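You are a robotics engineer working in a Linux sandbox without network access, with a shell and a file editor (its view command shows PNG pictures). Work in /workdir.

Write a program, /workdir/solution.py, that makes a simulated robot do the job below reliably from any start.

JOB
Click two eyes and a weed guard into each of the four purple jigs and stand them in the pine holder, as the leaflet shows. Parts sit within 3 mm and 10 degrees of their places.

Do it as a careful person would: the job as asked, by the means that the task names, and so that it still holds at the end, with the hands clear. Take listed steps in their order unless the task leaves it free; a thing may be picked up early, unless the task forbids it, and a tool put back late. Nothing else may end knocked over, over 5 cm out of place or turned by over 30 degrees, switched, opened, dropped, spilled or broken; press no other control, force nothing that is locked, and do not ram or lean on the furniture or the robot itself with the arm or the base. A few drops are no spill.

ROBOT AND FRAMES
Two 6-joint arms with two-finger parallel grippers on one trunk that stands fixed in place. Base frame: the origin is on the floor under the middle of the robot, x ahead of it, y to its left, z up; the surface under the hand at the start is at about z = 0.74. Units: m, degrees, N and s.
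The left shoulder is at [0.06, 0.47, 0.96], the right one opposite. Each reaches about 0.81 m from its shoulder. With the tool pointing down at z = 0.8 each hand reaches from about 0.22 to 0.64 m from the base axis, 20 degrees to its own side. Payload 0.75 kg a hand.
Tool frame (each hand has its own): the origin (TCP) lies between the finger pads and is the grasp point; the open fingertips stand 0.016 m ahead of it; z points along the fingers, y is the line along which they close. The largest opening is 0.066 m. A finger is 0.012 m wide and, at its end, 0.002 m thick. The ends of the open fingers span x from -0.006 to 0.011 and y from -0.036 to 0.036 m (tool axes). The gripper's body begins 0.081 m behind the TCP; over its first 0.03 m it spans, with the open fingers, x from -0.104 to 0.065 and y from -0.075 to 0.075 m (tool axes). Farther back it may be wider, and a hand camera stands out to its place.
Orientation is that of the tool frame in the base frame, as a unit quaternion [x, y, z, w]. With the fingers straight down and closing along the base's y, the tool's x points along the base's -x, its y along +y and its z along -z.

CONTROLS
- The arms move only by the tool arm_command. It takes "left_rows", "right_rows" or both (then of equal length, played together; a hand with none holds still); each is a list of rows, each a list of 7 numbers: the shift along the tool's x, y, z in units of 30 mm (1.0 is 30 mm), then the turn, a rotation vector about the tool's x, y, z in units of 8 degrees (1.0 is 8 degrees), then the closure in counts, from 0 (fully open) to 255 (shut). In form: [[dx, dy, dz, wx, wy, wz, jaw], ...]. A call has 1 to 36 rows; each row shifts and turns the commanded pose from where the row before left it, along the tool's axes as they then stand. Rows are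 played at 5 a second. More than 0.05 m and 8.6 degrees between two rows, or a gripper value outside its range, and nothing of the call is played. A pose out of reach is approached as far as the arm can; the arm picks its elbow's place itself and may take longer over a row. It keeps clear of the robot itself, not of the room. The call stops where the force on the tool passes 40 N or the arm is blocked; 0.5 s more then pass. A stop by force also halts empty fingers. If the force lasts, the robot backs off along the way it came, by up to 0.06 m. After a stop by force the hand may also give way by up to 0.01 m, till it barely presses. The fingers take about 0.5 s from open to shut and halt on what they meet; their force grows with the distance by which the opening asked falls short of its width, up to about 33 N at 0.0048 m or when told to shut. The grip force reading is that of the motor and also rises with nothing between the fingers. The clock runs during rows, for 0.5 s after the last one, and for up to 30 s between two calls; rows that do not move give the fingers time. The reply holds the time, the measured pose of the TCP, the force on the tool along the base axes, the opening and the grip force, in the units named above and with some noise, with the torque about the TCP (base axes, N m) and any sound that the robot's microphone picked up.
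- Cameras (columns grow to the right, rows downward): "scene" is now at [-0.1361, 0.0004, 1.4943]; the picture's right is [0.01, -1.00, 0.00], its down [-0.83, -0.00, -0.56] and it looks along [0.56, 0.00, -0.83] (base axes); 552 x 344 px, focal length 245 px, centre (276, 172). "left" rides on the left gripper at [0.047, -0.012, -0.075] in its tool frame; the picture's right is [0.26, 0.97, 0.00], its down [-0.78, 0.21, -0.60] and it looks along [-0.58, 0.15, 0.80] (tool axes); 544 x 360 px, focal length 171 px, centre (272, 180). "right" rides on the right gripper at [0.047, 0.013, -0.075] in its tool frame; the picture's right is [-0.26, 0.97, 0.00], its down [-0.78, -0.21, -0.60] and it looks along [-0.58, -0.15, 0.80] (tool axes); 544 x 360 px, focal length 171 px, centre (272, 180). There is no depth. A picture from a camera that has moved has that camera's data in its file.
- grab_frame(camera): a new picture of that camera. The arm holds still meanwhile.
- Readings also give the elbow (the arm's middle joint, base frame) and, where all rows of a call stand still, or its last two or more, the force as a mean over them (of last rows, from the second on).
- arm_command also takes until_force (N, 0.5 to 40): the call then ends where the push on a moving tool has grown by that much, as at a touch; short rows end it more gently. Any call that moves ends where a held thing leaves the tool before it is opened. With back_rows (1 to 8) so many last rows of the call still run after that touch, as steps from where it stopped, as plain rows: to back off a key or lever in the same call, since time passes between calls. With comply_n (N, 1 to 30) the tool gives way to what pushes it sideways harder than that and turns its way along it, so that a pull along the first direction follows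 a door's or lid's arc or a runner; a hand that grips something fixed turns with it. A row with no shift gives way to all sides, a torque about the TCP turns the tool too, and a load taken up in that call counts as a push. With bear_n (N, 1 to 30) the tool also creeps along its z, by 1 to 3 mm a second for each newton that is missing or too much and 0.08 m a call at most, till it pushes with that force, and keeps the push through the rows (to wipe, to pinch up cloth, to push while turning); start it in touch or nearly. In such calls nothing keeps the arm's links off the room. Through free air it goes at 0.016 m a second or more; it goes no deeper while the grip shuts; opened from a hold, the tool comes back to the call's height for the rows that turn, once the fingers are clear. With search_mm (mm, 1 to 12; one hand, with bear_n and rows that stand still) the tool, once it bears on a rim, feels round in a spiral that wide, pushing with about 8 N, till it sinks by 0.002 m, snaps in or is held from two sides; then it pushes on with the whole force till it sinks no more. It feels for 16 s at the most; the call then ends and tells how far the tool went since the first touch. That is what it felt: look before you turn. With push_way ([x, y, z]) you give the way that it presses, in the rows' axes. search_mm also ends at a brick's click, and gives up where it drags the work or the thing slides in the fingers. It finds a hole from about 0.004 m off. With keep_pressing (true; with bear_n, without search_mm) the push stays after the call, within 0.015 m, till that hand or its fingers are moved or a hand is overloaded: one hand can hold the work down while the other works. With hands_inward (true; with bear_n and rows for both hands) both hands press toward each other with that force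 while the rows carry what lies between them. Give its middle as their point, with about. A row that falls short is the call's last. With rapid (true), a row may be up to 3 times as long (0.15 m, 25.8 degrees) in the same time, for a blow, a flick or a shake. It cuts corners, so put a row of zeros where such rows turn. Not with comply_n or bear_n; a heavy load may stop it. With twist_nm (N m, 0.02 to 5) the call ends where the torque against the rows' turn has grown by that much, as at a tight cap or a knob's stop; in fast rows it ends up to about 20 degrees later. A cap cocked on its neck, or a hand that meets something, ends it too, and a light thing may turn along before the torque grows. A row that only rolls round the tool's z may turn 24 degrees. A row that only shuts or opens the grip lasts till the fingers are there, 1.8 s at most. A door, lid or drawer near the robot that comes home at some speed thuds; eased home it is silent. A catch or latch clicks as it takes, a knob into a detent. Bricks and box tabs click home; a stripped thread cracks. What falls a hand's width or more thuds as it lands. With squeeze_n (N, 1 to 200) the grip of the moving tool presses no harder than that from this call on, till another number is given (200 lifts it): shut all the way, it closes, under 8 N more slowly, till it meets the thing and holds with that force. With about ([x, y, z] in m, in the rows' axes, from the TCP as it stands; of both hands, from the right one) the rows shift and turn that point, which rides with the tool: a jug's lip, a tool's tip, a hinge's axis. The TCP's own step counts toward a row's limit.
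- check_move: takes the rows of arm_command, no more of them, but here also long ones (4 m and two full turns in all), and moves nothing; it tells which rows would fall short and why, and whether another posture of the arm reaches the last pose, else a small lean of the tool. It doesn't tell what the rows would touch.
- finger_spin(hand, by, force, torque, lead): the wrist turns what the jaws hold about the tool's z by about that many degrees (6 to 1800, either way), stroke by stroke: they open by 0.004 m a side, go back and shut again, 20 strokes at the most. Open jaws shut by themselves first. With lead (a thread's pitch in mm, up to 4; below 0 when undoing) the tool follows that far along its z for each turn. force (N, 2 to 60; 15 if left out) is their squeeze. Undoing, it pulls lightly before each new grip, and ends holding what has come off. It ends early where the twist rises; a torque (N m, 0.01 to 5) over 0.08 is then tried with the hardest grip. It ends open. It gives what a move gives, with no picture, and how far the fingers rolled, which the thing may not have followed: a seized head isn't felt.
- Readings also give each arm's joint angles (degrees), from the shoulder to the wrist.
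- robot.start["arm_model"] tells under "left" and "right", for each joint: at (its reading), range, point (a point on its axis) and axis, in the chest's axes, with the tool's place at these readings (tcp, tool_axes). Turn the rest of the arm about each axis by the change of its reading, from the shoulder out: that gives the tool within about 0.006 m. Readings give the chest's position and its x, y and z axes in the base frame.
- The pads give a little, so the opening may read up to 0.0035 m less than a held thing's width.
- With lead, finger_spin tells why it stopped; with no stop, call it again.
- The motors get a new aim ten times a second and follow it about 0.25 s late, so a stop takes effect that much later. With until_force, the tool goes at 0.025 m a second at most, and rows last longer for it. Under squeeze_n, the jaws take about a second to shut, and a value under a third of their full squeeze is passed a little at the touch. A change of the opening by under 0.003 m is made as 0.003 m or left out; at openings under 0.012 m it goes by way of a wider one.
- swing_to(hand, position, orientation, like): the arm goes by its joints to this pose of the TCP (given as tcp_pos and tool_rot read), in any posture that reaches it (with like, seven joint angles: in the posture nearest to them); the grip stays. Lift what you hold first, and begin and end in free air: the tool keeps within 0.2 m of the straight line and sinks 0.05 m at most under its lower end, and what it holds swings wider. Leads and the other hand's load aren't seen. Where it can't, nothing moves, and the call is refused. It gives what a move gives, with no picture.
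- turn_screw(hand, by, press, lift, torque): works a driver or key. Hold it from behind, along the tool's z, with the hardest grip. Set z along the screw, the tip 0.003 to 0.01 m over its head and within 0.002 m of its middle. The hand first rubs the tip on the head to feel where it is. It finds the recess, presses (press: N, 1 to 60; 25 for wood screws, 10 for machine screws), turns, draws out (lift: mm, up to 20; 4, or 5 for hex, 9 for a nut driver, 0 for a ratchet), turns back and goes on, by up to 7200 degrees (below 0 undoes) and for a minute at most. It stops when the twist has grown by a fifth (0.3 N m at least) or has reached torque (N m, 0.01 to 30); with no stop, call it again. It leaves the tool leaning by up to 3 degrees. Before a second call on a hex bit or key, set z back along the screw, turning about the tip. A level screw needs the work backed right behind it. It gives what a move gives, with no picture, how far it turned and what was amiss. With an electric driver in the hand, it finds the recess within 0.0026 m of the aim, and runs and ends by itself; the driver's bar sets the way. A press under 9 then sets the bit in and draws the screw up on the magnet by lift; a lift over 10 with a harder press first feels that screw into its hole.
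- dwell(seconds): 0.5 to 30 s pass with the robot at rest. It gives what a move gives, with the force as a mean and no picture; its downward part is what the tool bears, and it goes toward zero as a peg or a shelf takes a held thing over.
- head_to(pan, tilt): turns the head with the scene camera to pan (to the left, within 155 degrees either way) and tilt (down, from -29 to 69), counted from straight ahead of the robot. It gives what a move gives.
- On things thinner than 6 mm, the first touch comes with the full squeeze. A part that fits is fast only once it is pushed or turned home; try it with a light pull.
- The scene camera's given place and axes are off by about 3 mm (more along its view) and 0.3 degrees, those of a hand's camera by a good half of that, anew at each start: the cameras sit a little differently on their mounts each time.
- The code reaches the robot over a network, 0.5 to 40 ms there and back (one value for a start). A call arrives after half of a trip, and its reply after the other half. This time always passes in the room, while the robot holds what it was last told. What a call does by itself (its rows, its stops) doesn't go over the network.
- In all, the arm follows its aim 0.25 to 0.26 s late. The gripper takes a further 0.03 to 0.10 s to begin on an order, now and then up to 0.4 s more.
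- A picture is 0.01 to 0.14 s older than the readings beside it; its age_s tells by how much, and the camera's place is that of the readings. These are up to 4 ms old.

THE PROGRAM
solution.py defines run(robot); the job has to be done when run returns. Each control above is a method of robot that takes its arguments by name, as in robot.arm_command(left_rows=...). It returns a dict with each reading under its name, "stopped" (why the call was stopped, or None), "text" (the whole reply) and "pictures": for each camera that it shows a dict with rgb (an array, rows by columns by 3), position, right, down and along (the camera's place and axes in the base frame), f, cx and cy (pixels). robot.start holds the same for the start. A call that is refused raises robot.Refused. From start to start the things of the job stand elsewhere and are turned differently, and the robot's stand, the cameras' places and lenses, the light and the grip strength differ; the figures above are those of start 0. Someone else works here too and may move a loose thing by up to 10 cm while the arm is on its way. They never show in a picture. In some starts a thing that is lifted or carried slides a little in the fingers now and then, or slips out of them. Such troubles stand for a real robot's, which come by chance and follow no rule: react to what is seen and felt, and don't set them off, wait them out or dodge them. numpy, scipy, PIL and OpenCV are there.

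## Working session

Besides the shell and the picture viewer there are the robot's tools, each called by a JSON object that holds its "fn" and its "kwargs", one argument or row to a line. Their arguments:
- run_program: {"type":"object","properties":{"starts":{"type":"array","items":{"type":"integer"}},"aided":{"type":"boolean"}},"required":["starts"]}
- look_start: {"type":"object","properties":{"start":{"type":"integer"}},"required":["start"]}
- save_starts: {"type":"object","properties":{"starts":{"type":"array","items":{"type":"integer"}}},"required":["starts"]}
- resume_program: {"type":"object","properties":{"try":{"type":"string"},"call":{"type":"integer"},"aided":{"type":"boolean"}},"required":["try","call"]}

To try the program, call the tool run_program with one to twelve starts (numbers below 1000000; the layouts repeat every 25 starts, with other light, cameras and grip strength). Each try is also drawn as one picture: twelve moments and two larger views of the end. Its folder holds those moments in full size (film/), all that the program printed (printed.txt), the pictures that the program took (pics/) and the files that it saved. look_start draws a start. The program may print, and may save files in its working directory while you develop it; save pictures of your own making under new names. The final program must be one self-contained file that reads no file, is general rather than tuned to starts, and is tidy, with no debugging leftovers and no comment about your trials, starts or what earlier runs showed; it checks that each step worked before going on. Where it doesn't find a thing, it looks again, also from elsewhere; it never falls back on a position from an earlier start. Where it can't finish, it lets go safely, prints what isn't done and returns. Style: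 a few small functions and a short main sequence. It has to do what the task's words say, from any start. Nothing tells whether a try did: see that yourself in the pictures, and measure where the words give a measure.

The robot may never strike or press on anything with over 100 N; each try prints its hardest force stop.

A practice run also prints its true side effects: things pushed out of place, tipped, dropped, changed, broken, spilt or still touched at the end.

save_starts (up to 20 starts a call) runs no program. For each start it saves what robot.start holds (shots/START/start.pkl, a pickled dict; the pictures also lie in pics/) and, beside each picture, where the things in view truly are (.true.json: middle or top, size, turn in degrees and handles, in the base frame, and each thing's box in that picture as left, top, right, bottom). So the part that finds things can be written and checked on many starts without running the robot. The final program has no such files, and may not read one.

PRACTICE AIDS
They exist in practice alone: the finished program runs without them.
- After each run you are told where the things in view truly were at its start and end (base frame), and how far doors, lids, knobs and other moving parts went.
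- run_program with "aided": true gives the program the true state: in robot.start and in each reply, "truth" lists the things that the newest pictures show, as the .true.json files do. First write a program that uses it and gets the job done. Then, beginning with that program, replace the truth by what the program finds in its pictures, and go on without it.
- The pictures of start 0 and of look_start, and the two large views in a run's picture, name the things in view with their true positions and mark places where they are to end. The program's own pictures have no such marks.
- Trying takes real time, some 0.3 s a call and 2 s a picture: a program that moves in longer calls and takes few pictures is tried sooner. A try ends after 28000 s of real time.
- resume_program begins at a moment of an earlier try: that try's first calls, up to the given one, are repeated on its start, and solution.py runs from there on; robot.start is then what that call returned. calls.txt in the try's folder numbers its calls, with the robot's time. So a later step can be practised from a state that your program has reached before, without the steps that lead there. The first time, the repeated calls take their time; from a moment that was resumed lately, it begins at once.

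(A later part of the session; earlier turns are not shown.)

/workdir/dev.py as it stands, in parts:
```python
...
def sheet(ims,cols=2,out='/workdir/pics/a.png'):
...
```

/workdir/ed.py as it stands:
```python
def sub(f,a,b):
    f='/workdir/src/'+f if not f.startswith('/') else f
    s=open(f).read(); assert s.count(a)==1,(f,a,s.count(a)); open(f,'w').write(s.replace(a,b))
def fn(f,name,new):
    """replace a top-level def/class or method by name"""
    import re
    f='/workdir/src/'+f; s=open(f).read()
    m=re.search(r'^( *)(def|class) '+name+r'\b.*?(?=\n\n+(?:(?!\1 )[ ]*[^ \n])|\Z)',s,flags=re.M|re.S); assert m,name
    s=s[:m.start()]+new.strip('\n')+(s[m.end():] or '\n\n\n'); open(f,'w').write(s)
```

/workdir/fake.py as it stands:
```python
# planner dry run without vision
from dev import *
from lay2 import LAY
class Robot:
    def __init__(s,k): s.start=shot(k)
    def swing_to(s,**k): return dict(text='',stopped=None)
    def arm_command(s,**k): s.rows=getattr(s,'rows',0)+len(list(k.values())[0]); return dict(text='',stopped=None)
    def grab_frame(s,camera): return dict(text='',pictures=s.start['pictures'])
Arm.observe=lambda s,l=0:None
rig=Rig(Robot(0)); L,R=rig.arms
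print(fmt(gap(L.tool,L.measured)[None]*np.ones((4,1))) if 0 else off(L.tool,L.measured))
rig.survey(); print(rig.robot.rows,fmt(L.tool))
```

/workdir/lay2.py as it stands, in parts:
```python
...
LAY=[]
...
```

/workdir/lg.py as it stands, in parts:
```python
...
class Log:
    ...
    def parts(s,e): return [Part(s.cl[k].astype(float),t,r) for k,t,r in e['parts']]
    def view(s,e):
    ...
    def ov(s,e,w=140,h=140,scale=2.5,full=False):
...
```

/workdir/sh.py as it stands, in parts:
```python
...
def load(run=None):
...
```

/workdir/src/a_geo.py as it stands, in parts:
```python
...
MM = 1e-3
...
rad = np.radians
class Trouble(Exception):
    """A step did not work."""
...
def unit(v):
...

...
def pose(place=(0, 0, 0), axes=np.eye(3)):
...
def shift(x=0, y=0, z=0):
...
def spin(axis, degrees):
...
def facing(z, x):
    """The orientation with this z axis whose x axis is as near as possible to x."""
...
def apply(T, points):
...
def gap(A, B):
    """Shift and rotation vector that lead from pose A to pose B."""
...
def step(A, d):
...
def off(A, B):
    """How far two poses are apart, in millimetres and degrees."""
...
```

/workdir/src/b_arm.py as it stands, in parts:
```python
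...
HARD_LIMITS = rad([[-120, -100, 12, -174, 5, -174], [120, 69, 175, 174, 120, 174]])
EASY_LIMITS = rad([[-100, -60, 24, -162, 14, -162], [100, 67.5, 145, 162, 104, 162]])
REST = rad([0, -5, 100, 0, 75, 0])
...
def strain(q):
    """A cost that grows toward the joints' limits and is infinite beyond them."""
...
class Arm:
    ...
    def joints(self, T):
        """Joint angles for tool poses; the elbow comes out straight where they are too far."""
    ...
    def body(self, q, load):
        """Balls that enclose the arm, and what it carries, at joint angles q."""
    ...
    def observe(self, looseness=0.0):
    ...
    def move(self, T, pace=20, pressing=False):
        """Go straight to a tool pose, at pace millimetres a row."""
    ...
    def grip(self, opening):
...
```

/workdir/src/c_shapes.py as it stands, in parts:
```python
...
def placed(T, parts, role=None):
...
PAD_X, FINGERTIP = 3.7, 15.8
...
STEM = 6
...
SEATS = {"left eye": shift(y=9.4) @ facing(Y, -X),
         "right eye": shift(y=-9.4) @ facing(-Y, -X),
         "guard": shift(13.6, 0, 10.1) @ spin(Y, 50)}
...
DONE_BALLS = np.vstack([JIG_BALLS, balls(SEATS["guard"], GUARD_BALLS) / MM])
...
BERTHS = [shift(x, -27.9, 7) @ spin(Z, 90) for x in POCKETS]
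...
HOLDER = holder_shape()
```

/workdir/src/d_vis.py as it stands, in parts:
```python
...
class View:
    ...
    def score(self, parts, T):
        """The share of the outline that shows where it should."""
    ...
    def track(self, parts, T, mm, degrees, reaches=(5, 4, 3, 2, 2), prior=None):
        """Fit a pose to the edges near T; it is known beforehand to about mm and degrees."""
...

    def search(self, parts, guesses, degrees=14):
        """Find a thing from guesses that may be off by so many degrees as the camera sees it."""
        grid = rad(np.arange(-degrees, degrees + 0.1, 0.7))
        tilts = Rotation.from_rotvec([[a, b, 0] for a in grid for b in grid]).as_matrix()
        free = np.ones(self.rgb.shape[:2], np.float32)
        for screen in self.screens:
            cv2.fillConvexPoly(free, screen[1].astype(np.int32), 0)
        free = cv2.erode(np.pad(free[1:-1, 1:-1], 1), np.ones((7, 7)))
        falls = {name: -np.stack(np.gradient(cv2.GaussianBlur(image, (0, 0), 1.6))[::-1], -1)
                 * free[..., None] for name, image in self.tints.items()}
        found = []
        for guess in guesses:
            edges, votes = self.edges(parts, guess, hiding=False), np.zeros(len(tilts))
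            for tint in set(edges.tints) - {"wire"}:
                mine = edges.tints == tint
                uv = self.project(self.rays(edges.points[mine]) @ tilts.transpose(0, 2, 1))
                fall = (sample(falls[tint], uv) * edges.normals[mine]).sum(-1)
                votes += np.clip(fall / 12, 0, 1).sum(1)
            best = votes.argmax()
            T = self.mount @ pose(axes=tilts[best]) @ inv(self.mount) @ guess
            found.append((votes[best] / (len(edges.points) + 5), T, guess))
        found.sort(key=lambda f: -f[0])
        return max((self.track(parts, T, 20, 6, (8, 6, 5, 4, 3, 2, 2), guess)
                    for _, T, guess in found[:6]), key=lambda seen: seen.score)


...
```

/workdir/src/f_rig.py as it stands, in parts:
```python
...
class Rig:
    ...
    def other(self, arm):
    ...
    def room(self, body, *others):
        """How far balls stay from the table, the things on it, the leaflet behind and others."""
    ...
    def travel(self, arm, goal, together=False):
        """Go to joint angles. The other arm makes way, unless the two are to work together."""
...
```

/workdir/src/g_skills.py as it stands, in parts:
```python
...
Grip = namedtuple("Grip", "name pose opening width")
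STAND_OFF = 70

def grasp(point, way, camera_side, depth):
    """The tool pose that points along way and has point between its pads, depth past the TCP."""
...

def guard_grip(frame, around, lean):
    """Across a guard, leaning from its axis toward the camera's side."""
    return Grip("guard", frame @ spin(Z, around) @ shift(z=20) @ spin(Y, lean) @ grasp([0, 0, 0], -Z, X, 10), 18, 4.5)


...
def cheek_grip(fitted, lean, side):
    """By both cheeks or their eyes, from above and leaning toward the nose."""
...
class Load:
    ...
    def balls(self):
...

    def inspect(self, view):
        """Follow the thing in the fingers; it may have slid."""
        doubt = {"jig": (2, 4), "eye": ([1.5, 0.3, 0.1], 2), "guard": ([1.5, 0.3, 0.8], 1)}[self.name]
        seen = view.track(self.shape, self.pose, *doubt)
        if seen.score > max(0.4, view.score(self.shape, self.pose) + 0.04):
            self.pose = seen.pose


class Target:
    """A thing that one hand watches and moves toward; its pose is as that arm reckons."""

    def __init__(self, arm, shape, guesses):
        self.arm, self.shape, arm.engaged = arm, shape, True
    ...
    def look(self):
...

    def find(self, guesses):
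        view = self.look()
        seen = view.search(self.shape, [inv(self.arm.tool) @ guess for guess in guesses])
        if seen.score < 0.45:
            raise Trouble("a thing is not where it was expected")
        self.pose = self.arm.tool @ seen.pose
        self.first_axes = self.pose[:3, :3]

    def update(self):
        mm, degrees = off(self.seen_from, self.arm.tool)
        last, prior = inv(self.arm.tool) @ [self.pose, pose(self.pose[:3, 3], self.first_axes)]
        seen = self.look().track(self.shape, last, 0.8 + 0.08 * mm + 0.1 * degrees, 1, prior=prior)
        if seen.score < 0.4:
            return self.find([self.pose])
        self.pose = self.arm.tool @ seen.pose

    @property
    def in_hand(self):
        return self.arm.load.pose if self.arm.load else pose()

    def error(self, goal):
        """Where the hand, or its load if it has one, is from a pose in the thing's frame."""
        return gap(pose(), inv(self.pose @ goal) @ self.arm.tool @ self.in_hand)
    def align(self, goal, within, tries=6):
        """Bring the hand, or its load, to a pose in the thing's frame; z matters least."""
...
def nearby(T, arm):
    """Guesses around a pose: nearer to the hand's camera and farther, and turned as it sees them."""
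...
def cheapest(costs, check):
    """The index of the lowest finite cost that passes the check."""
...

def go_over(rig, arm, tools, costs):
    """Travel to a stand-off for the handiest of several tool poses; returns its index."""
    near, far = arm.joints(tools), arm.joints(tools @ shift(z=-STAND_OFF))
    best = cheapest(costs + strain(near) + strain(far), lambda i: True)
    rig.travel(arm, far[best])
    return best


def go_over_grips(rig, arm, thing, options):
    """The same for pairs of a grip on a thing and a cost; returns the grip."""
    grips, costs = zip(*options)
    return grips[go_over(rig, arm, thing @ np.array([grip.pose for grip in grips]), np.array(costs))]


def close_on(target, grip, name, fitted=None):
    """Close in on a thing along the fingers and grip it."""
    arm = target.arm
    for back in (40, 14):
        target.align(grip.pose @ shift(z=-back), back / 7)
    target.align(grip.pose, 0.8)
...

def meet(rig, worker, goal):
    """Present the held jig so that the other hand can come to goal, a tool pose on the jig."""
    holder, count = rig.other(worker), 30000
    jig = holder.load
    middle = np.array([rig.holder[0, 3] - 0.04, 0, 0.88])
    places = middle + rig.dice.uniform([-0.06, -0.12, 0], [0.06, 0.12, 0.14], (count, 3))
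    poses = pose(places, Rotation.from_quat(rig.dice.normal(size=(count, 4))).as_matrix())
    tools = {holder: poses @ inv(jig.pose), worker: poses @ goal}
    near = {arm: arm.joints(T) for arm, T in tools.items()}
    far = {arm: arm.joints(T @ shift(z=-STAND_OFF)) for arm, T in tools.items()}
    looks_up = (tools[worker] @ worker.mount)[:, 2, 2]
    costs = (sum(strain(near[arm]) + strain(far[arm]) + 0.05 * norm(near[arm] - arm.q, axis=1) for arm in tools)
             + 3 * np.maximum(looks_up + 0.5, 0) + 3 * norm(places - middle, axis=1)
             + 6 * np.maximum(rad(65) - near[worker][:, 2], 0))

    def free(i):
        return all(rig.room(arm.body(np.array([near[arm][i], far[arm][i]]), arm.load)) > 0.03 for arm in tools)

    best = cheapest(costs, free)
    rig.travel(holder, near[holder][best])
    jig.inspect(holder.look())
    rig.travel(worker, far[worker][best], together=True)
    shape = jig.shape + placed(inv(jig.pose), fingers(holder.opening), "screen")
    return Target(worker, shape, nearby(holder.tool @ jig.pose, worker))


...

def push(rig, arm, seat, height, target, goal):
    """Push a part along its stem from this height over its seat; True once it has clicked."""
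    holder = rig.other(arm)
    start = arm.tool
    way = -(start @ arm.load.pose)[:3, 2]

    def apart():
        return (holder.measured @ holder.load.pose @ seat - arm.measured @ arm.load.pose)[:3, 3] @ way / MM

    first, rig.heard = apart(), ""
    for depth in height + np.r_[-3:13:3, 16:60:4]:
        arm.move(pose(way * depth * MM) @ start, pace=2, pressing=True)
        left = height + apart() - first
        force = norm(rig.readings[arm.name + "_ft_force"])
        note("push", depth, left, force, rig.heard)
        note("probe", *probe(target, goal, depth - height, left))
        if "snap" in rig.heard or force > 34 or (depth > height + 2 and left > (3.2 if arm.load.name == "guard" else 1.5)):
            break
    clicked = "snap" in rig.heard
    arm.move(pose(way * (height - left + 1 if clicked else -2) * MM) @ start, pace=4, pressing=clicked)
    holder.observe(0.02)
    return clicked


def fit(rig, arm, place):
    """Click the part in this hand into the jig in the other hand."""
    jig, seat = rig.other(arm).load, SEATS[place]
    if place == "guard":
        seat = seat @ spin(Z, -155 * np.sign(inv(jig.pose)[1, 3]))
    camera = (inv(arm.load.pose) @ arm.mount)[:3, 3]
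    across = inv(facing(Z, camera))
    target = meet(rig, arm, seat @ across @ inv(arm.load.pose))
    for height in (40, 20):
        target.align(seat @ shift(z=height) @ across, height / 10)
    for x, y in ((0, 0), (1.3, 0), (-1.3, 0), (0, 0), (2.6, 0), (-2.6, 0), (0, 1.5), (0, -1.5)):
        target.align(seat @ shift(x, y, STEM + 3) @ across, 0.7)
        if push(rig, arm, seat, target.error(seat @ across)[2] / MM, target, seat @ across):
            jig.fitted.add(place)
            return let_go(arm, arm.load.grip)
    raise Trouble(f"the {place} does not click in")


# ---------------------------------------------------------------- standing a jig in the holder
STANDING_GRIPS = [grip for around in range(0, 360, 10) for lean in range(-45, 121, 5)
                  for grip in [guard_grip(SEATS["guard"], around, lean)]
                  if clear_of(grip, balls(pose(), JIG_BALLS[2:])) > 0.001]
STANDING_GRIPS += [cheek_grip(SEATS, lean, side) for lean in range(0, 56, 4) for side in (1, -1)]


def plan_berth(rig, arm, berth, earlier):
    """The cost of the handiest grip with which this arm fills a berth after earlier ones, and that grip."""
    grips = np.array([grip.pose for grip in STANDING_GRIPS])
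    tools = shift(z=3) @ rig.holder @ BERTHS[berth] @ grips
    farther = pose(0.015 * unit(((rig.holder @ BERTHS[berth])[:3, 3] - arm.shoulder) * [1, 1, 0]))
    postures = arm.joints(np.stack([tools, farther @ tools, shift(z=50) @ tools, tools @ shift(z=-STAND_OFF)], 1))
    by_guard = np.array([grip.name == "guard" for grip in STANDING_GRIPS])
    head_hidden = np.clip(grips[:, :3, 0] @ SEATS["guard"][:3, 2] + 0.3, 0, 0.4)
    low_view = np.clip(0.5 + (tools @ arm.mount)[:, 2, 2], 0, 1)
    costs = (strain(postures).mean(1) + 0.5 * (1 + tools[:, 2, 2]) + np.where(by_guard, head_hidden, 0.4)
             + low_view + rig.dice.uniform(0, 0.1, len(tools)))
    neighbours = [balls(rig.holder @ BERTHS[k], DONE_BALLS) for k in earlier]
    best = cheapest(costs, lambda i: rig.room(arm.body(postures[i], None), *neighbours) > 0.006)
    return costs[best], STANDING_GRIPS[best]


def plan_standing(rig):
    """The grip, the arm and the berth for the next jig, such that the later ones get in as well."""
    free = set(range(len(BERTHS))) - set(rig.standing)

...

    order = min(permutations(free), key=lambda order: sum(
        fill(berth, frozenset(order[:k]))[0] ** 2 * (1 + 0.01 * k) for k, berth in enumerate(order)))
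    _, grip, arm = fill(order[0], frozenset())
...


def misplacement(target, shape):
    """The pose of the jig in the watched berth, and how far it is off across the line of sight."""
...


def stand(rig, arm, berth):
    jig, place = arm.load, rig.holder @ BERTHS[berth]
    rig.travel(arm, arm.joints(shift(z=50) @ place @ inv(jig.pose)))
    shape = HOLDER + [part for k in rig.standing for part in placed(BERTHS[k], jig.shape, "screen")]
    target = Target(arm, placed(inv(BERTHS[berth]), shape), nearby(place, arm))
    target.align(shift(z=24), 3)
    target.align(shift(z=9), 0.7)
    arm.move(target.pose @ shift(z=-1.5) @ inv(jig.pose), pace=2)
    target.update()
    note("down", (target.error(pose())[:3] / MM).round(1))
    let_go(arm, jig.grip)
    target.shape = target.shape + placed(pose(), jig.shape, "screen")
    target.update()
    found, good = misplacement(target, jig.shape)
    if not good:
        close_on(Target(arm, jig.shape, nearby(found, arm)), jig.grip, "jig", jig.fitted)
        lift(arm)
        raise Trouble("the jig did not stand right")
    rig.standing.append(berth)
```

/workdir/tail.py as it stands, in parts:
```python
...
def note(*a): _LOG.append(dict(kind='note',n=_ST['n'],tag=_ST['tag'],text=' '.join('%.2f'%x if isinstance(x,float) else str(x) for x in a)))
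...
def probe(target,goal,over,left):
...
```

```bash
cd /workdir && python - <<'E'
from ed import *
F='g_skills.py'
sub(F,'''STANDING_GRIPS += [cheek_grip(SEATS, lean, side) for lean in range(0, 56, 4) for side in (1, -1)]
''','')
sub(F,'''frame @ spin(Z, around) @ shift(z=20) @ spin(Y, lean) @ grasp([0, 0, 0], -Z, X, 10), 18, 4.5)''','''frame @ spin(Z, around) @ shift(z=19) @ spin(Y, lean) @ grasp([0, 0, 0], -Z, X, depth), 18, 4.5)''')
sub(F,'def guard_grip(frame, around, lean):','def guard_grip(frame, around, lean, depth=11):')
sub('b_arm.py','EASY_LIMITS = rad([[-100, -60, 24, -162, 14, -162], [100, 67.5, 145, 162, 104, 162]])','EASY_LIMITS = rad([[-100, -60, 24, -162, 11, -162], [100, 68, 145, 162, 104, 162]])')
fn(F,'plan_berth','''
def plan_berth(rig, arm, berth, earlier):
    """The cost of the handiest grip with which this arm fills a berth after earlier ones, and that grip."""
    grips, place = np.array([grip.pose for grip in STANDING_GRIPS]), rig.holder @ BERTHS[berth]
    tools, outward = place @ grips, unit((place[:3, 3] - arm.shoulder) * [1, 1, 0])
    postures = arm.joints(np.stack([tools, shift(z=HOVER) @ tools, tools @ shift(z=-STAND_OFF)], 1))
    farther = arm.joints(pose(np.outer([0.008, 0.016, 0.024], outward))[:, None] @ tools)
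    head_hidden = np.clip(grips[:, :3, 0] @ SEATS["guard"][:3, 2] + 0.3, 0, 0.4)
    costs = (strain(postures).mean(1) + 0.6 * np.isinf(strain(farther)).sum(0) + 0.5 * (1 + tools[:, 2, 2])
             + head_hidden + rig.dice.uniform(0, 0.1, len(tools)))
    neighbours = [balls(rig.holder @ BERTHS[k], DONE_BALLS) for k in earlier]
    best = cheapest(costs, lambda i: rig.room(arm.body(postures[i], None), *neighbours) > 0.008)
    return costs[best], STANDING_GRIPS[best]
''')
sub(F,'STAND_OFF = 70','STAND_OFF, HOVER = 70, 45')
E
python t4.py | tail -25 | sed -n '4p;6,8p;11p;14p;16p;22,23p'
```

```text
 3 1r 0.7 t24 l 55 a -30 q49/67 | 3l 1.0 t24 l-30 a 160 q49/66 | 0r 0.5 t 9 l 55 a -10 q44/73 | 2l 1.0 t25 l-25 a-180 q45/73
 5 2l 0.7 t22 l 65 a  20 q52/59 | 0l 1.8 t57 l100 a  30 q61/57 | 1l 1.0 t36 l 85 a  10 q59/51 | 3l 0.5 t31 l 80 a -10 q49/69
 6 1l 1.5 t65 l 15 a 170 q61/62 | 2l 1.1 t38 l 15 a  30 q55/60 | 3l 1.1 t34 l 20 a  30 q51/66 | 0r 1.7 t27 l 30 a -30 q60/45
 7 0l 2.3 t58 l105 a  20 q63/53 | 2r 0.6 t27 l 30 a  30 q49/68 | 1l 1.1 t41 l 90 a  10 q58/54 | 3r 0.5 t30 l 20 a  10 q42/82
10 1r 1.3 t34 l-20 a 150 q54/60 | 2l 0.6 t26 l 60 a  30 q49/67 | 3l 0.4 t20 l 35 a  20 q42/79 | 0r 1.2 t30 l-20 a 170 q54/58
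13 0r 1.4 t42 l 10 a  30 q60/52 | 1l 0.9 t36 l 75 a  30 q57/54 | 2l 0.6 t26 l 70 a  20 q48/69 | 3l 0.4 t13 l 60 a  10 q41/78
15 1l 0.8 t36 l 75 a -30 q56/57 | 2r 1.1 t44 l 90 a  20 q59/54 | 3r 0.7 t29 l 65 a  30 q53/60 | 0l 0.7 t26 l 70 a -20 q53/59
21 2r 1.4 t60 l110 a  -0 q62/58 | 3r 3.6 t56 l105 a -10 q68/43 | 1l 0.5 t17 l 40 a -20 q49/64 | 0l 0.4 t21 l 30 a -10 q40/82
22 3r 2.6 t58 l105 a -20 q63/53 | 2r 1.2 t44 l 85 a -30 q60/53 | 1l 0.6 t23 l 40 a -30 q48/68 | 0l 0.5 t24 l 30 a -20 q39/85
```

```bash
cd /workdir && cat > /tmp/g.py <<'E'
import sys; sys.path.insert(0,'/workdir')
from fake import *
rig.guards={}
s,b,arm=21,3,R
h=LAY[s]['holder']; rig.holder=pose([*h['centre'][:2],.764])@spin(Z,h['yaw'])
for a in (140,150,160,170):
  for l in (95,100,105,110,115):
    g=guard_grip(SEATS['guard'],a,l); T=rig.holder@BERTHS[b]@g.pose
    q=arm.joints(np.array([T,shift(z=HOVER)@T,T@shift(z=-STAND_OFF)]))
    print(a,l,'t%.0f'%np.degrees(np.arccos(-T[2,2])),np.degrees(q[0]).round(1),np.degrees(q[1:,[1,2,3,4]]).round().ravel(),'%.1f'%(1e3*rig.room(arm.body(q,None))))
E
python /tmp/g.py | tail -20
```

```text
140 95 t58 [ 46.8  70.4  38.5 -57.6  28.9  34.8] [ 65.  40. -53.  31.  53.  67. -78.  27.] 6.6
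140 100 t62 [ 46.2  68.2  45.8 -75.   22.7  52.2] [ 63.  48. -67.  24.  52.  73. -99.  25.] 6.6
140 105 t66 [ 45.6  67.2  50.9 -98.2  19.6  75.1] [  61.   53.  -89.   19.   52.   77. -121.   26.] 5.5
140 110 t71 [  44.8   67.    54.4 -123.    19.9   99.2] [  61.   57. -115.   18.   53.   81. -139.   29.] 2.8
140 115 t75 [  44.    67.5   56.7 -142.8   23.   118.2] [  61.   60. -138.   21.   54.   83. -152.   34.] -4.9
150 95 t53 [ 43.6  67.9  40.5 -32.3  23.1  10.8] [ 63.  41. -28.  27.  50.  69. -54.  17.] 10.6
150 100 t57 [ 43.   65.8  47.4 -44.9  14.1  23.4] [ 61.  49. -36.  17.  49.  74. -88.  11.] 10.5
150 105 t62 [ 42.3  64.9  52.3 -79.6   7.7  57.9] [  59.   54.  -56.    9.   49.   79. -136.   12.] 10.4
150 110 t66 [  41.6   64.8   55.7 -142.6    8.3  120.4] [  59.   58. -122.    6.   50.   82. -162.   19.] 9.6
150 115 t71 [  40.9   65.4   57.9 -170.2   14.3  147.4] [  59.   61. -167.   11.   51.   84. -174.   26.] 0.6
160 95 t49 [ 40.2  68.4  37.   -0.4  26.  -19.9] [64. 37. -0. 30. 49. 66. -1. 16.] 15.0
160 100 t53 [ 39.6  66.   44.6   7.4  16.2 -27.7] [61. 45.  6. 20. 48. 72. 19.  7.] 14.9
160 105 t58 [ 38.9  64.9  49.8  31.    8.5 -51.4] [ 60.  51.  22.  12.  48.  76. 118.   6.] 14.8
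160 110 t63 [  38.3   64.7   53.5   96.8    6.7 -117.4] [ 59.  55.  67.   7.  49.  80. 146.  14.] 14.1
160 115 t68 [  37.6   65.2   55.8  132.5   12.3 -153.3] [ 59.  58. 119.  10.  50.  82. 152.  22.] 4.7
170 95 t46 [ 37.   73.9  24.4  18.7  38.4 -36.9] [70. 24. 17. 43. 52. 59. 28. 27.] 19.5
170 100 t51 [ 36.3  69.4  36.1  30.2  28.4 -48.6] [65. 37. 27. 32. 51. 65. 46. 21.] 19.5
170 105 t56 [ 35.7  67.6  42.8  47.3  22.2 -65.7] [63. 44. 41. 25. 50. 70. 73. 19.] 19.4
170 110 t61 [ 35.1  67.   47.2  70.2  19.5 -88.6] [62. 49. 61. 21. 51. 74. 98. 21.] 16.8
170 115 t66 [  34.5   67.2   50.1   93.3   20.5 -111.6] [ 62.  52.  84.  21.  52.  77. 116.  26.] 7.2
```

```bash
cd /workdir && python - <<'E'
from ed import *
F='g_skills.py'
sub('b_arm.py','-162, 11, -162]','-162, 10, -162]')
sub(F,"** 2 * (1 + 0.01 * k)","** 2 * (1 + 0.1 * k)")
E
python t4.py | tail -25 | sed -n '4p;6,8p;11p;14p;16p;22,23p'
```

```text
 3 2l 1.0 t28 l-25 a-160 q46/73 | 3l 1.0 t26 l-25 a-170 q48/67 | 1r 0.6 t24 l 55 a -30 q49/67 | 0r 0.4 t22 l 70 a -10 q43/77
 5 0l 1.7 t57 l100 a  30 q61/57 | 1l 0.9 t30 l 75 a  20 q58/50 | 3l 0.5 t25 l 75 a  -0 q45/73 | 2l 0.7 t26 l 75 a  10 q50/64
 6 1l 1.4 t65 l 15 a 170 q61/62 | 0r 1.6 t30 l 25 a -30 q60/46 | 2l 1.1 t34 l 20 a  30 q56/56 | 3l 1.2 t34 l 20 a  30 q51/66
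 7 0l 2.3 t58 l105 a  20 q63/53 | 1l 1.1 t40 l 80 a  30 q59/53 | 2r 0.6 t30 l 25 a  30 q49/68 | 3r 0.5 t30 l 20 a  10 q42/82
10 1r 1.2 t34 l-20 a 150 q54/60 | 0r 1.2 t34 l-20 a 150 q54/60 | 2l 0.6 t26 l 60 a  30 q49/67 | 3l 0.4 t16 l 45 a  20 q40/81
13 0r 1.3 t42 l 10 a  30 q60/52 | 1l 0.9 t36 l 75 a  30 q57/54 | 2l 0.6 t26 l 70 a  20 q48/69 | 3l 0.4 t13 l 60 a  10 q41/78
15 1l 0.8 t36 l 75 a -30 q56/57 | 2r 1.1 t44 l 90 a  20 q59/54 | 3r 0.7 t29 l 65 a  30 q53/60 | 0l 0.7 t26 l 70 a -20 q53/59
21 3r 3.6 t56 l105 a -10 q68/43 | 2r 1.5 t60 l110 a  -0 q62/58 | 1l 0.5 t17 l 40 a -20 q49/64 | 0l 0.4 t17 l 40 a -20 q37/87
22 3r 2.5 t58 l105 a -20 q63/53 | 2r 1.2 t44 l 85 a -30 q60/53 | 1l 0.6 t23 l 40 a -30 q48/68 | 0l 0.5 t24 l 30 a -20 q39/85
```

```bash
cd /workdir && python - <<'E'
from ed import *
F='g_skills.py'
sub(F,'''    farther = arm.joints(pose(np.outer([0.008, 0.016, 0.024], outward))[:, None] @ tools)
''','''    stretch = np.maximum(arm.joints(pose(0.012 * outward) @ tools)[:, 1] - rad(62), 0)
''')
sub(F,"0.6 * np.isinf(strain(farther)).sum(0)","12 * stretch")
E
python t4.py | tail -25 | sed -n '4p;6,8p;11p;14p;16p;22,23p'
```

```text
 3 2l 1.0 t28 l-25 a-160 q46/73 | 3l 1.0 t26 l-25 a-170 q48/67 | 1r 0.6 t24 l 55 a -30 q49/67 | 0r 0.4 t22 l 70 a -10 q43/77
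 5 0l 2.2 t53 l 95 a  30 q61/54 | 1l 0.9 t30 l 75 a  20 q58/50 | 3l 0.5 t25 l 75 a  -0 q45/73 | 2l 0.7 t26 l 75 a  10 q50/64
 6 1l 1.8 t59 l 10 a 160 q61/60 | 0r 1.5 t30 l 25 a -30 q60/46 | 2l 1.1 t34 l 20 a  30 q56/56 | 3l 1.2 t34 l 20 a  30 q51/66
 7 0l 2.7 t58 l105 a  20 q63/53 | 1l 1.1 t40 l 80 a  30 q59/53 | 2r 0.6 t30 l 25 a  30 q49/68 | 3r 0.5 t30 l 20 a  10 q42/82
10 1r 1.2 t34 l-20 a 150 q54/60 | 0r 1.2 t34 l-20 a 150 q54/60 | 2l 0.6 t26 l 60 a  30 q49/67 | 3l 0.4 t16 l 45 a  20 q40/81
13 0r 1.4 t60 l 10 a-170 q59/63 | 1l 0.9 t36 l 75 a  30 q57/54 | 2l 0.6 t26 l 70 a  20 q48/69 | 3l 0.4 t13 l 60 a  10 q41/78
15 1l 0.8 t36 l 75 a -30 q56/57 | 2r 1.1 t44 l 90 a  20 q59/54 | 3r 0.7 t29 l 65 a  30 q53/60 | 0l 0.7 t26 l 70 a -20 q53/59
21 3r 3.6 t57 l100 a -30 q66/47 | 2r 1.7 t57 l100 a -30 q60/60 | 1l 0.5 t17 l 40 a -20 q49/64 | 0l 0.4 t17 l 40 a -20 q37/87
22 3r 2.9 t58 l105 a -20 q63/53 | 2r 1.2 t46 l 95 a -10 q58/57 | 1l 0.6 t23 l 40 a -30 q48/68 | 0l 0.5 t24 l 30 a -20 q39/85
```

```bash
cd /workdir && python - <<'E'
from lg import *
l=Log('027_start35')
es=[e for e in l.looks if e['fn']=='inspect' and 610<e['n']<625][:2]+[e for e in l.looks if 606<e['n']<615 and e['fn']=='update'][-2:]
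ims=[l.ov(e,200,160,3.2) for e in es]
sheet(ims)
E
```

```text
(no output)
```

View /workdir/pics/a.png

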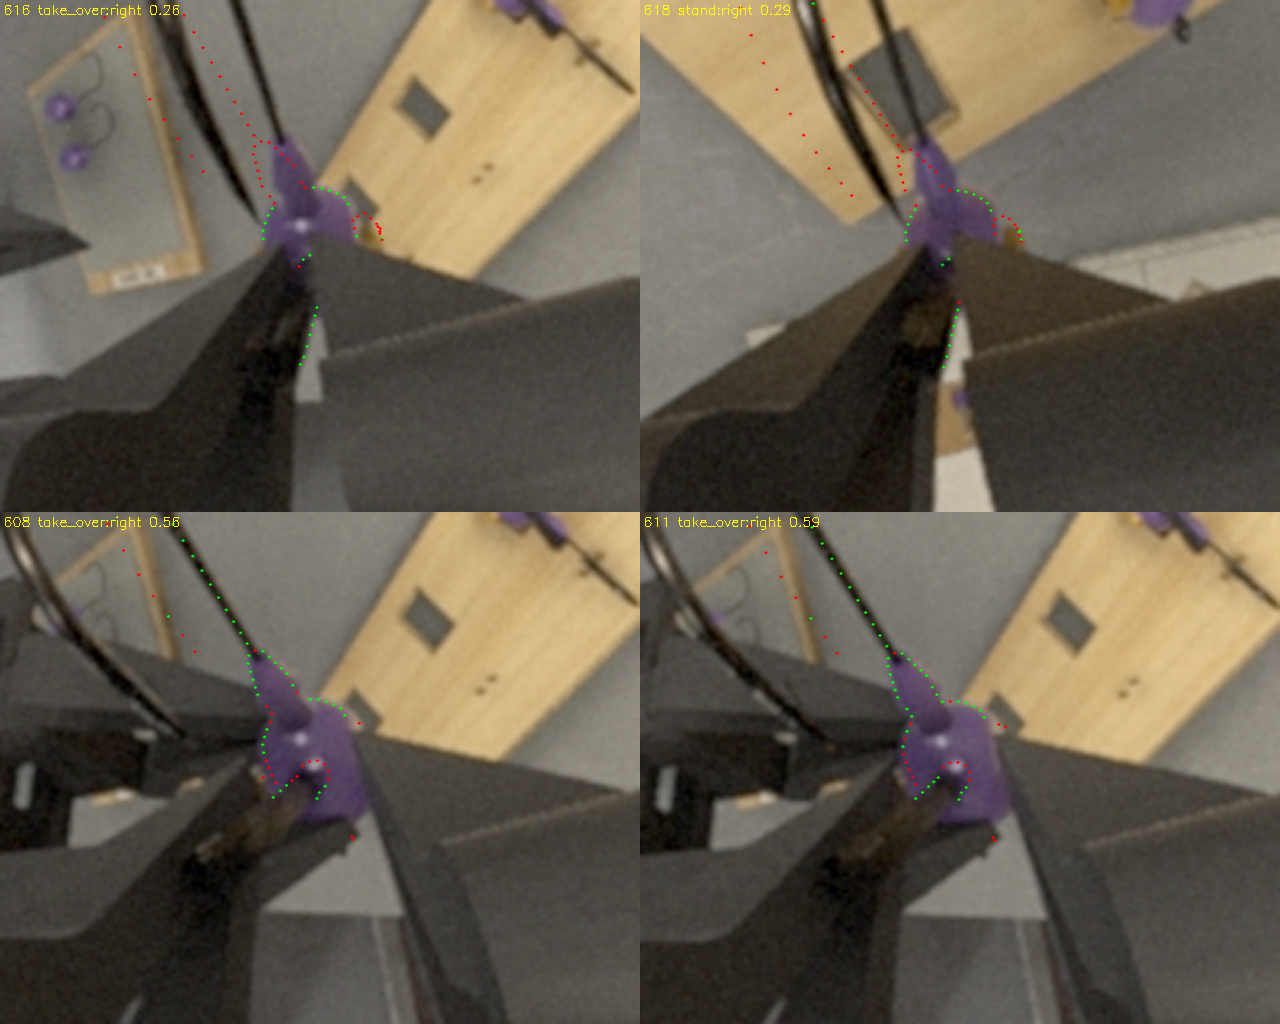

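```bash
cd /workdir && python - <<'E'
from ed import *
F='g_skills.py'
sub('d_vis.py','''    def search(self, parts, guesses, degrees=14):''','''    def regain(self, parts, T, pivot):
        """Look more widely for a thing that may have turned about a point."""
        turns = [pose(pivot) @ spin(axis, degrees) @ pose(-pivot)
                 for axis in (X, Y, Z) for degrees in (-22, -10, 10, 22)]
        return max((self.track(parts, guess, 3, 6, (10, 8, 6, 4, 3, 2, 2)) for guess in [T, *(turns @ T)]),
                   key=lambda seen: seen.score)

    def search(self, parts, guesses, degrees=14):''')
E
cat > /tmp/e.py <<'E'
import sys; sys.path.insert(0,'/workdir')
from lg import *
for r in sys.argv[1:]:
    l=Log(r); last=-99
    for e in l.looks:
        if e['fn']=='inspect' and e['n']<1700 and e['score']<.62 and len(e['parts'])>4 and e['n']>last+12:
            v=l.view(e); P=l.parts(e); last=e['n']; t0=time.time()
            t=v.regain(P,e['T'],np.array([PAD_X,0,10])*MM)
            print(r[9:],e['n'],e['tag'],'%.2f %.2f'%(e['score'],t.score),np.round(off(e['T'],t.pose),1),'%.1fs'%(time.time()-t0))
E
python /tmp/e.py 027_start{25,28,29,35,38,46,26}
```

```text
28 618 stand:left 0.59 0.72 [0.7 8. ] 0.4s
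28 926 stand:left 0.61 0.74 [3.5 7.7] 0.4s
29 379 stand:left 0.55 0.64 [1.  1.1] 0.4s
29 393 stand:left 0.60 0.70 [11.8  6.6] 0.4s
29 493 take_over:left 0.60 0.67 [0.9 4.3] 0.3s
29 533 fit:right,right eye 0.61 0.63 [0.1 0.1] 0.3s
29 692 stand:left 0.61 0.70 [2.1 1.7] 0.4s
29 930 fit:right,guard 0.57 0.58 [0.  0.1] 0.3s
29 988 take_over:right 0.56 0.58 [ 1.  14.8] 0.4s
29 1301 take_over:right 0.60 0.62 [0.2 0.7] 0.4s
35 430 take_over:left 0.62 0.62 [0.1 0.6] 0.3s
35 616 take_over:right 0.26 0.67 [ 3.9 11.4] 0.4s
35 629 stand:right 0.28 0.72 [5.9 9.9] 0.4s
35 1076 take_over:right 0.57 0.60 [0.2 1.7] 0.4s
35 1249 take_over:right 0.58 0.62 [0.2 6.7] 0.3s
35 1456 take_over:right 0.60 0.67 [0.5 6.2] 0.4s
38 1226 take_over:left 0.60 0.64 [0.2 0.6] 0.4s
46 261 take_over:left 0.57 0.65 [0.4 7.1] 0.4s
46 681 take_over:left 0.61 0.61 [0.2 0.6] 0.3s
46 828 take_over:left 0.60 0.68 [0.2 2.5] 0.4s
46 968 take_over:left 0.62 0.70 [0.3 2.4] 0.3s
26 540 take_over:left 0.62 0.63 [0.4 3.3] 0.4s
26 601 take_over:left 0.54 0.63 [ 1.3 12.7] 0.4s
26 636 take_over:right 0.59 0.62 [0.3 0.4] 0.4s
26 665 take_over:left 0.56 0.56 [0.1 3.6] 0.4s
26 731 take_over:left 0.59 0.63 [0.1 1.2] 0.4s
26 775 take_over:right 0.60 0.65 [0.5 8.9] 0.4s
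26 817 take_over:left 0.57 0.59 [0.5 8.2] 0.6s
26 871 take_over:left 0.61 0.62 [0.4 2.1] 0.5s
26 914 take_over:left 0.58 0.60 [0.2 3.2] 0.4s
26 1008 take_over:left 0.57 0.65 [0.5 6.2] 0.4s
26 1055 take_over:left 0.60 0.62 [0.  0.1] 0.4s
26 1232 take_over:right 0.57 0.59 [0.2 0.3] 0.4s
26 1306 take_over:right 0.62 0.63 [0.1 0.7] 0.4s
26 1363 take_over:left 0.57 0.63 [1.8 6.9] 0.4s
26 1409 take_over:left 0.58 0.64 [0.2 1.6] 0.4s
26 1468 take_over:left 0.59 0.71 [0.5 4.9] 0.4s
26 1516 take_over:left 0.50 0.55 [0.3 9.9] 0.4s
26 1565 take_over:right 0.59 0.59 [0.2 4.4] 0.4s
26 1602 take_over:left 0.57 0.67 [0.2 8. ] 0.4s
26 1636 take_over:left 0.54 0.70 [ 1.4 14.6] 0.4s
```

```bash
cd /workdir && python - <<'E'
from ed import *
F='g_skills.py'
fn(F,'inspect','''
    def inspect(self, view):
        """Follow the thing in the fingers; it may have slid."""
        doubt = {"jig": (2, 4), "eye": ([1.5, 0.3, 0.1], 2), "guard": ([1.5, 0.3, 0.8], 1)}[self.name]
        seen = view.track(self.shape, self.pose, *doubt)
        if seen.score < 0.62:
            wider = view.regain(self.shape, self.pose, np.array([PAD_X, 0, 10]) * MM)
            note("regain", seen.score, wider.score, np.round(off(self.pose, wider.pose), 1))
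            seen = wider if wider.score > seen.score + 0.12 else seen
        if seen.score > max(0.4, view.score(self.shape, self.pose) + 0.04):
            self.pose = seen.pose
''')
fn(F,'find','''
    def find(self, guesses):
        seen = self.look().search(self.shape, [inv(self.arm.tool) @ guess for guess in guesses])
        if seen.score < 0.45:
            raise Trouble("a thing is not where it was expected")
        self.anchor(seen)

    def anchor(self, seen):
        self.pose, self.best_score = self.arm.tool @ seen.pose, seen.score
        self.axes = self.pose[:3, :3]
''')
fn(F,'update','''
    def update(self):
        """Look again. Close views tell little of the thing's turn, so the first is trusted for that."""
        mm, degrees = off(self.seen_from, self.arm.tool)
        last, prior = inv(self.arm.tool) @ [self.pose, pose(self.pose[:3, 3], self.axes)]
        seen = self.look().track(self.shape, last, 0.8 + 0.08 * mm + 0.1 * degrees, 1, prior=prior)
        self.pose = self.arm.tool @ seen.pose
        if seen.score < 0.85 * self.best_score:
            wider = self.view.track(self.shape, seen.pose, 20, 6, (14, 10, 7, 5, 3, 2, 2))
            if wider.score > max(0.45, seen.score + 0.1):
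                self.anchor(wider)
            elif seen.score < 0.4:
                self.find([self.pose])
''')
fn(F,'go_over','''
def go_over(rig, arm, tools, costs):
    """Travel to a stand-off for the handiest of several tool poses; returns its index."""
    near, far = arm.joints(tools), arm.joints(tools @ shift(z=-STAND_OFF))
    best = cheapest(costs + strain(near) + strain(far), lambda i: rig.room(arm.body(far[i], arm.load)) > 0.008)
    rig.travel(arm, far[best])
    return best


def go_look(rig, arm, place, away=100, unlike=None):
    """Bring the hand's camera over a place, if asked from another side than a line of sight."""
    ways = Rotation.from_quat(rig.dice.normal(size=(20000, 4))).as_matrix()
    tools = pose(place, ways) @ shift(z=STAND_OFF - away)
    sights = unit(place - (tools @ shift(z=-STAND_OFF) @ arm.mount)[:, :3, 3])
    costs = 3 * (1 + sights[:, 2])
    if unlike is not None:
        costs += 6 * np.maximum(rad(45) - np.arccos(sights @ unlike), 0)
    go_over(rig, arm, tools, costs)
''')
fn(F,'let_go','''
def let_go(arm, grip, back=STAND_OFF):
    arm.load, arm.engaged = None, True
    arm.grip(grip.opening)
    arm.observe(0.01)
    arm.move(arm.tool @ shift(z=-20), pace=8)
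    arm.move(arm.tool @ shift(z=20 - back))
    arm.engaged = False
''')
fn(F,'push','''
def push(rig, arm, seat, height, target, goal):
    """Push a part along its stem from this height over its seat; True once it has clicked.

    The hand with the jig gives way and turns under the push, so the part is turned along with it.
    """
    holder, part = rig.other(arm), arm.load
    start, relative = arm.tool @ part.pose, inv(holder.measured) @ arm.measured
    way, twist = -start[:3, 2], np.zeros(3)

    def apart():
        return (holder.measured @ holder.load.pose @ seat - arm.measured @ part.pose)[:3, 3] @ way / MM

    def go(depth, **how):
        arm.move(step(start, np.r_[way * depth * MM, twist]) @ inv(part.pose), **how)

    first, rig.heard = apart(), ""
    for depth in height + np.r_[-3:13:3, 16:72:4]:
        go(depth, pace=2, pressing=True)
        left = height + apart() - first
        force = norm(rig.readings[arm.name + "_ft_force"])
        note("push", depth, left, force, rig.heard)
        note("probe", *probe(target, goal, depth - height, left))
        if "snap" in rig.heard:
            go(height - left + 1, pace=4, pressing=True)
            holder.observe(0.02)
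            return True
        if force > 35 or (depth > height + 2 and left > (3.2 if part.name == "guard" else 2.2)):
            break
        twist += 0.8 * gap(arm.measured, holder.measured @ relative)[3:] * (depth > height + 2)
    twist = np.zeros(3)
    go(-2, pace=4)
    holder.observe(0.02)
    return False
''')
fn(F,'fit','''
def fit(rig, arm, place):
    """Click the part in this hand into the jig in the other hand; feel around if it misses."""
    jig, seat = rig.other(arm).load, SEATS[place]
    if place == "guard":
        seat = seat @ spin(Z, -155 * np.sign(inv(jig.pose)[1, 3]))
    camera = (inv(arm.load.pose) @ arm.mount)[:3, 3]
    across = inv(facing(Z, camera))
    target = meet(rig, arm, seat @ across @ inv(arm.load.pose))
    for height in (40, 20):
        target.align(seat @ shift(z=height) @ across, height / 10)
    for x, y in TRIES + SIGHT_BIAS[arm.load.name]:
        target.align(seat @ shift(x, y, STEM + 3) @ across, 0.7)
        if push(rig, arm, seat, target.error(seat @ across)[2] / MM, target, seat @ across):
            jig.fitted.add(place)
            return let_go(arm, arm.load.grip)
    raise Trouble(f"the {place} does not click in")
''')
sub(F,'''def meet(rig, worker, goal):''','''TRIES = np.array([[0, 0], [-1.2, 0], [1.2, 0], [0, -1.1], [0, 1.1], [-2.4, 0], [2.4, 0],
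                  [-1.3, -1.1], [1.3, 1.1], [1.3, -1.1], [-1.3, 1.1]])
SIGHT_BIAS = {"eye": (-0.7, 0), "guard": (-0.3, -0.4)}


def meet(rig, worker, goal):''')
fn(F,'misplacement','''
def misplacement(rig, arm, berth, shape):
    """How far head and shank are from their places in a berth, by two views; and the jig's pose."""
    marks, place = np.array([[0, 0, 0], [54, 0, -3]]) * MM, rig.holder @ BERTHS[berth]
    across, pull, sight = 0.02 * np.eye(3), 0, None
    for _ in range(2):
        go_look(rig, arm, apply(place, marks).mean(0), unlike=sight)
        target = watch_berth(rig, arm, berth, shape)
        wanted = inv(arm.tool) @ target.pose
        seen = target.view.track(shape, wanted, 3, 6)
        if seen.score < 0.65:
            seen = target.view.regain(shape, wanted, wanted[:3, 3])
        if seen.score < 0.45:
            return np.inf, None
        found = apply(inv(wanted) @ seen.pose, marks)
        rays = unit(found - (inv(wanted) @ arm.mount)[:3, 3])
        blind = np.eye(3) - rays[:, :, None] * rays[:, None]
        across, pull = across + blind, pull + blind @ (found - marks)[..., None]
        sight = place[:3, :3] @ unit(rays.sum(0))
        note("view", seen.score, target.best_score, sight.round(2))
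    note("stands", (solve(across, pull)[..., 0] / MM).round(1).ravel())
    return norm(solve(across, pull), axis=1).max() / MM, arm.tool @ seen.pose
''')
sub(F,'def misplacement(','''def watch_berth(rig, arm, berth, jig):
    shape = HOLDER + [part for k in rig.standing for part in placed(BERTHS[k], jig, "screen")]
    return Target(arm, placed(inv(BERTHS[berth]), shape), nearby(rig.holder @ BERTHS[berth], arm))


def misplacement(''')
fn(F,'stand','''
def stand(rig, arm, berth):
    """Set the held jig into a berth. One that does not sit right counts as loose again."""
    jig, place = arm.load, rig.holder @ BERTHS[berth]
    rig.travel(arm, arm.joints(shift(z=HOVER) @ place @ inv(jig.pose)))
    target = watch_berth(rig, arm, berth, jig.shape)
    target.align(shift(z=24), 3)
    target.align(shift(z=9), 0.7)
    arm.move(target.pose @ shift(z=-1.5) @ inv(jig.pose), pace=2)
    target.update()
    note("down", (target.error(pose())[:3] / MM).round(1))
    let_go(arm, jig.grip, HOVER + 5)
    rig.standing.append(berth)
    mm, found = misplacement(rig, arm, berth, jig.shape)
    if mm > 3.5:
        rig.standing.pop()
        rig.dropped = jig.fitted, place[:3, 3]
        raise Trouble("the jig does not stand right")
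''')
E
grep -n "def \|^class " src/g_skills.py
```

```text
7:def grasp(point, way, camera_side, depth):
12:def head_grip(free, lean=0):
18:def guard_grip(frame, around, lean, depth=11):
23:def neck_grip(roll):
28:def cheek_grip(fitted, lean, side):
35:def clear_of(grip, obstacles):
41:def go_together(a, b):
47:class Load:
50:    def __init__(self, name, grip, in_hand, fitted):
55:    def shape(self):
59:    def balls(self):
64:    def inspect(self, view):
76:class Target:
79:    def __init__(self, arm, shape, guesses):
83:    def look(self):
91:    def find(self, guesses):
97:    def anchor(self, seen):
101:    def update(self):
115:    def in_hand(self):
118:    def error(self, goal):
122:    def align(self, goal, within, tries=6):
139:def nearby(T, arm):
145:def cheapest(costs, check):
155:def go_over(rig, arm, tools, costs):
163:def go_look(rig, arm, place, away=100, unlike=None):
174:def go_over_grips(rig, arm, thing, options):
180:def close_on(target, grip, name, fitted=None):
197:def let_go(arm, grip, back=STAND_OFF):
206:def lift(arm):
213:def fetch_jig(rig, arm):
231:def fetch_part(rig, arm, name):
255:def meet(rig, worker, goal):
270:    def free(i):
281:def take_over(rig, taker, grip):
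292:def push(rig, arm, seat, height, target, goal):
301:    def apart():
304:    def go(depth, **how):
327:def fit(rig, arm, place):
352:def plan_berth(rig, arm, berth, earlier):
366:def plan_standing(rig):
371:    def fill(berth, earlier):
386:def watch_berth(rig, arm, berth, jig):
391:def misplacement(rig, arm, berth, shape):
414:def stand(rig, arm, berth):
```

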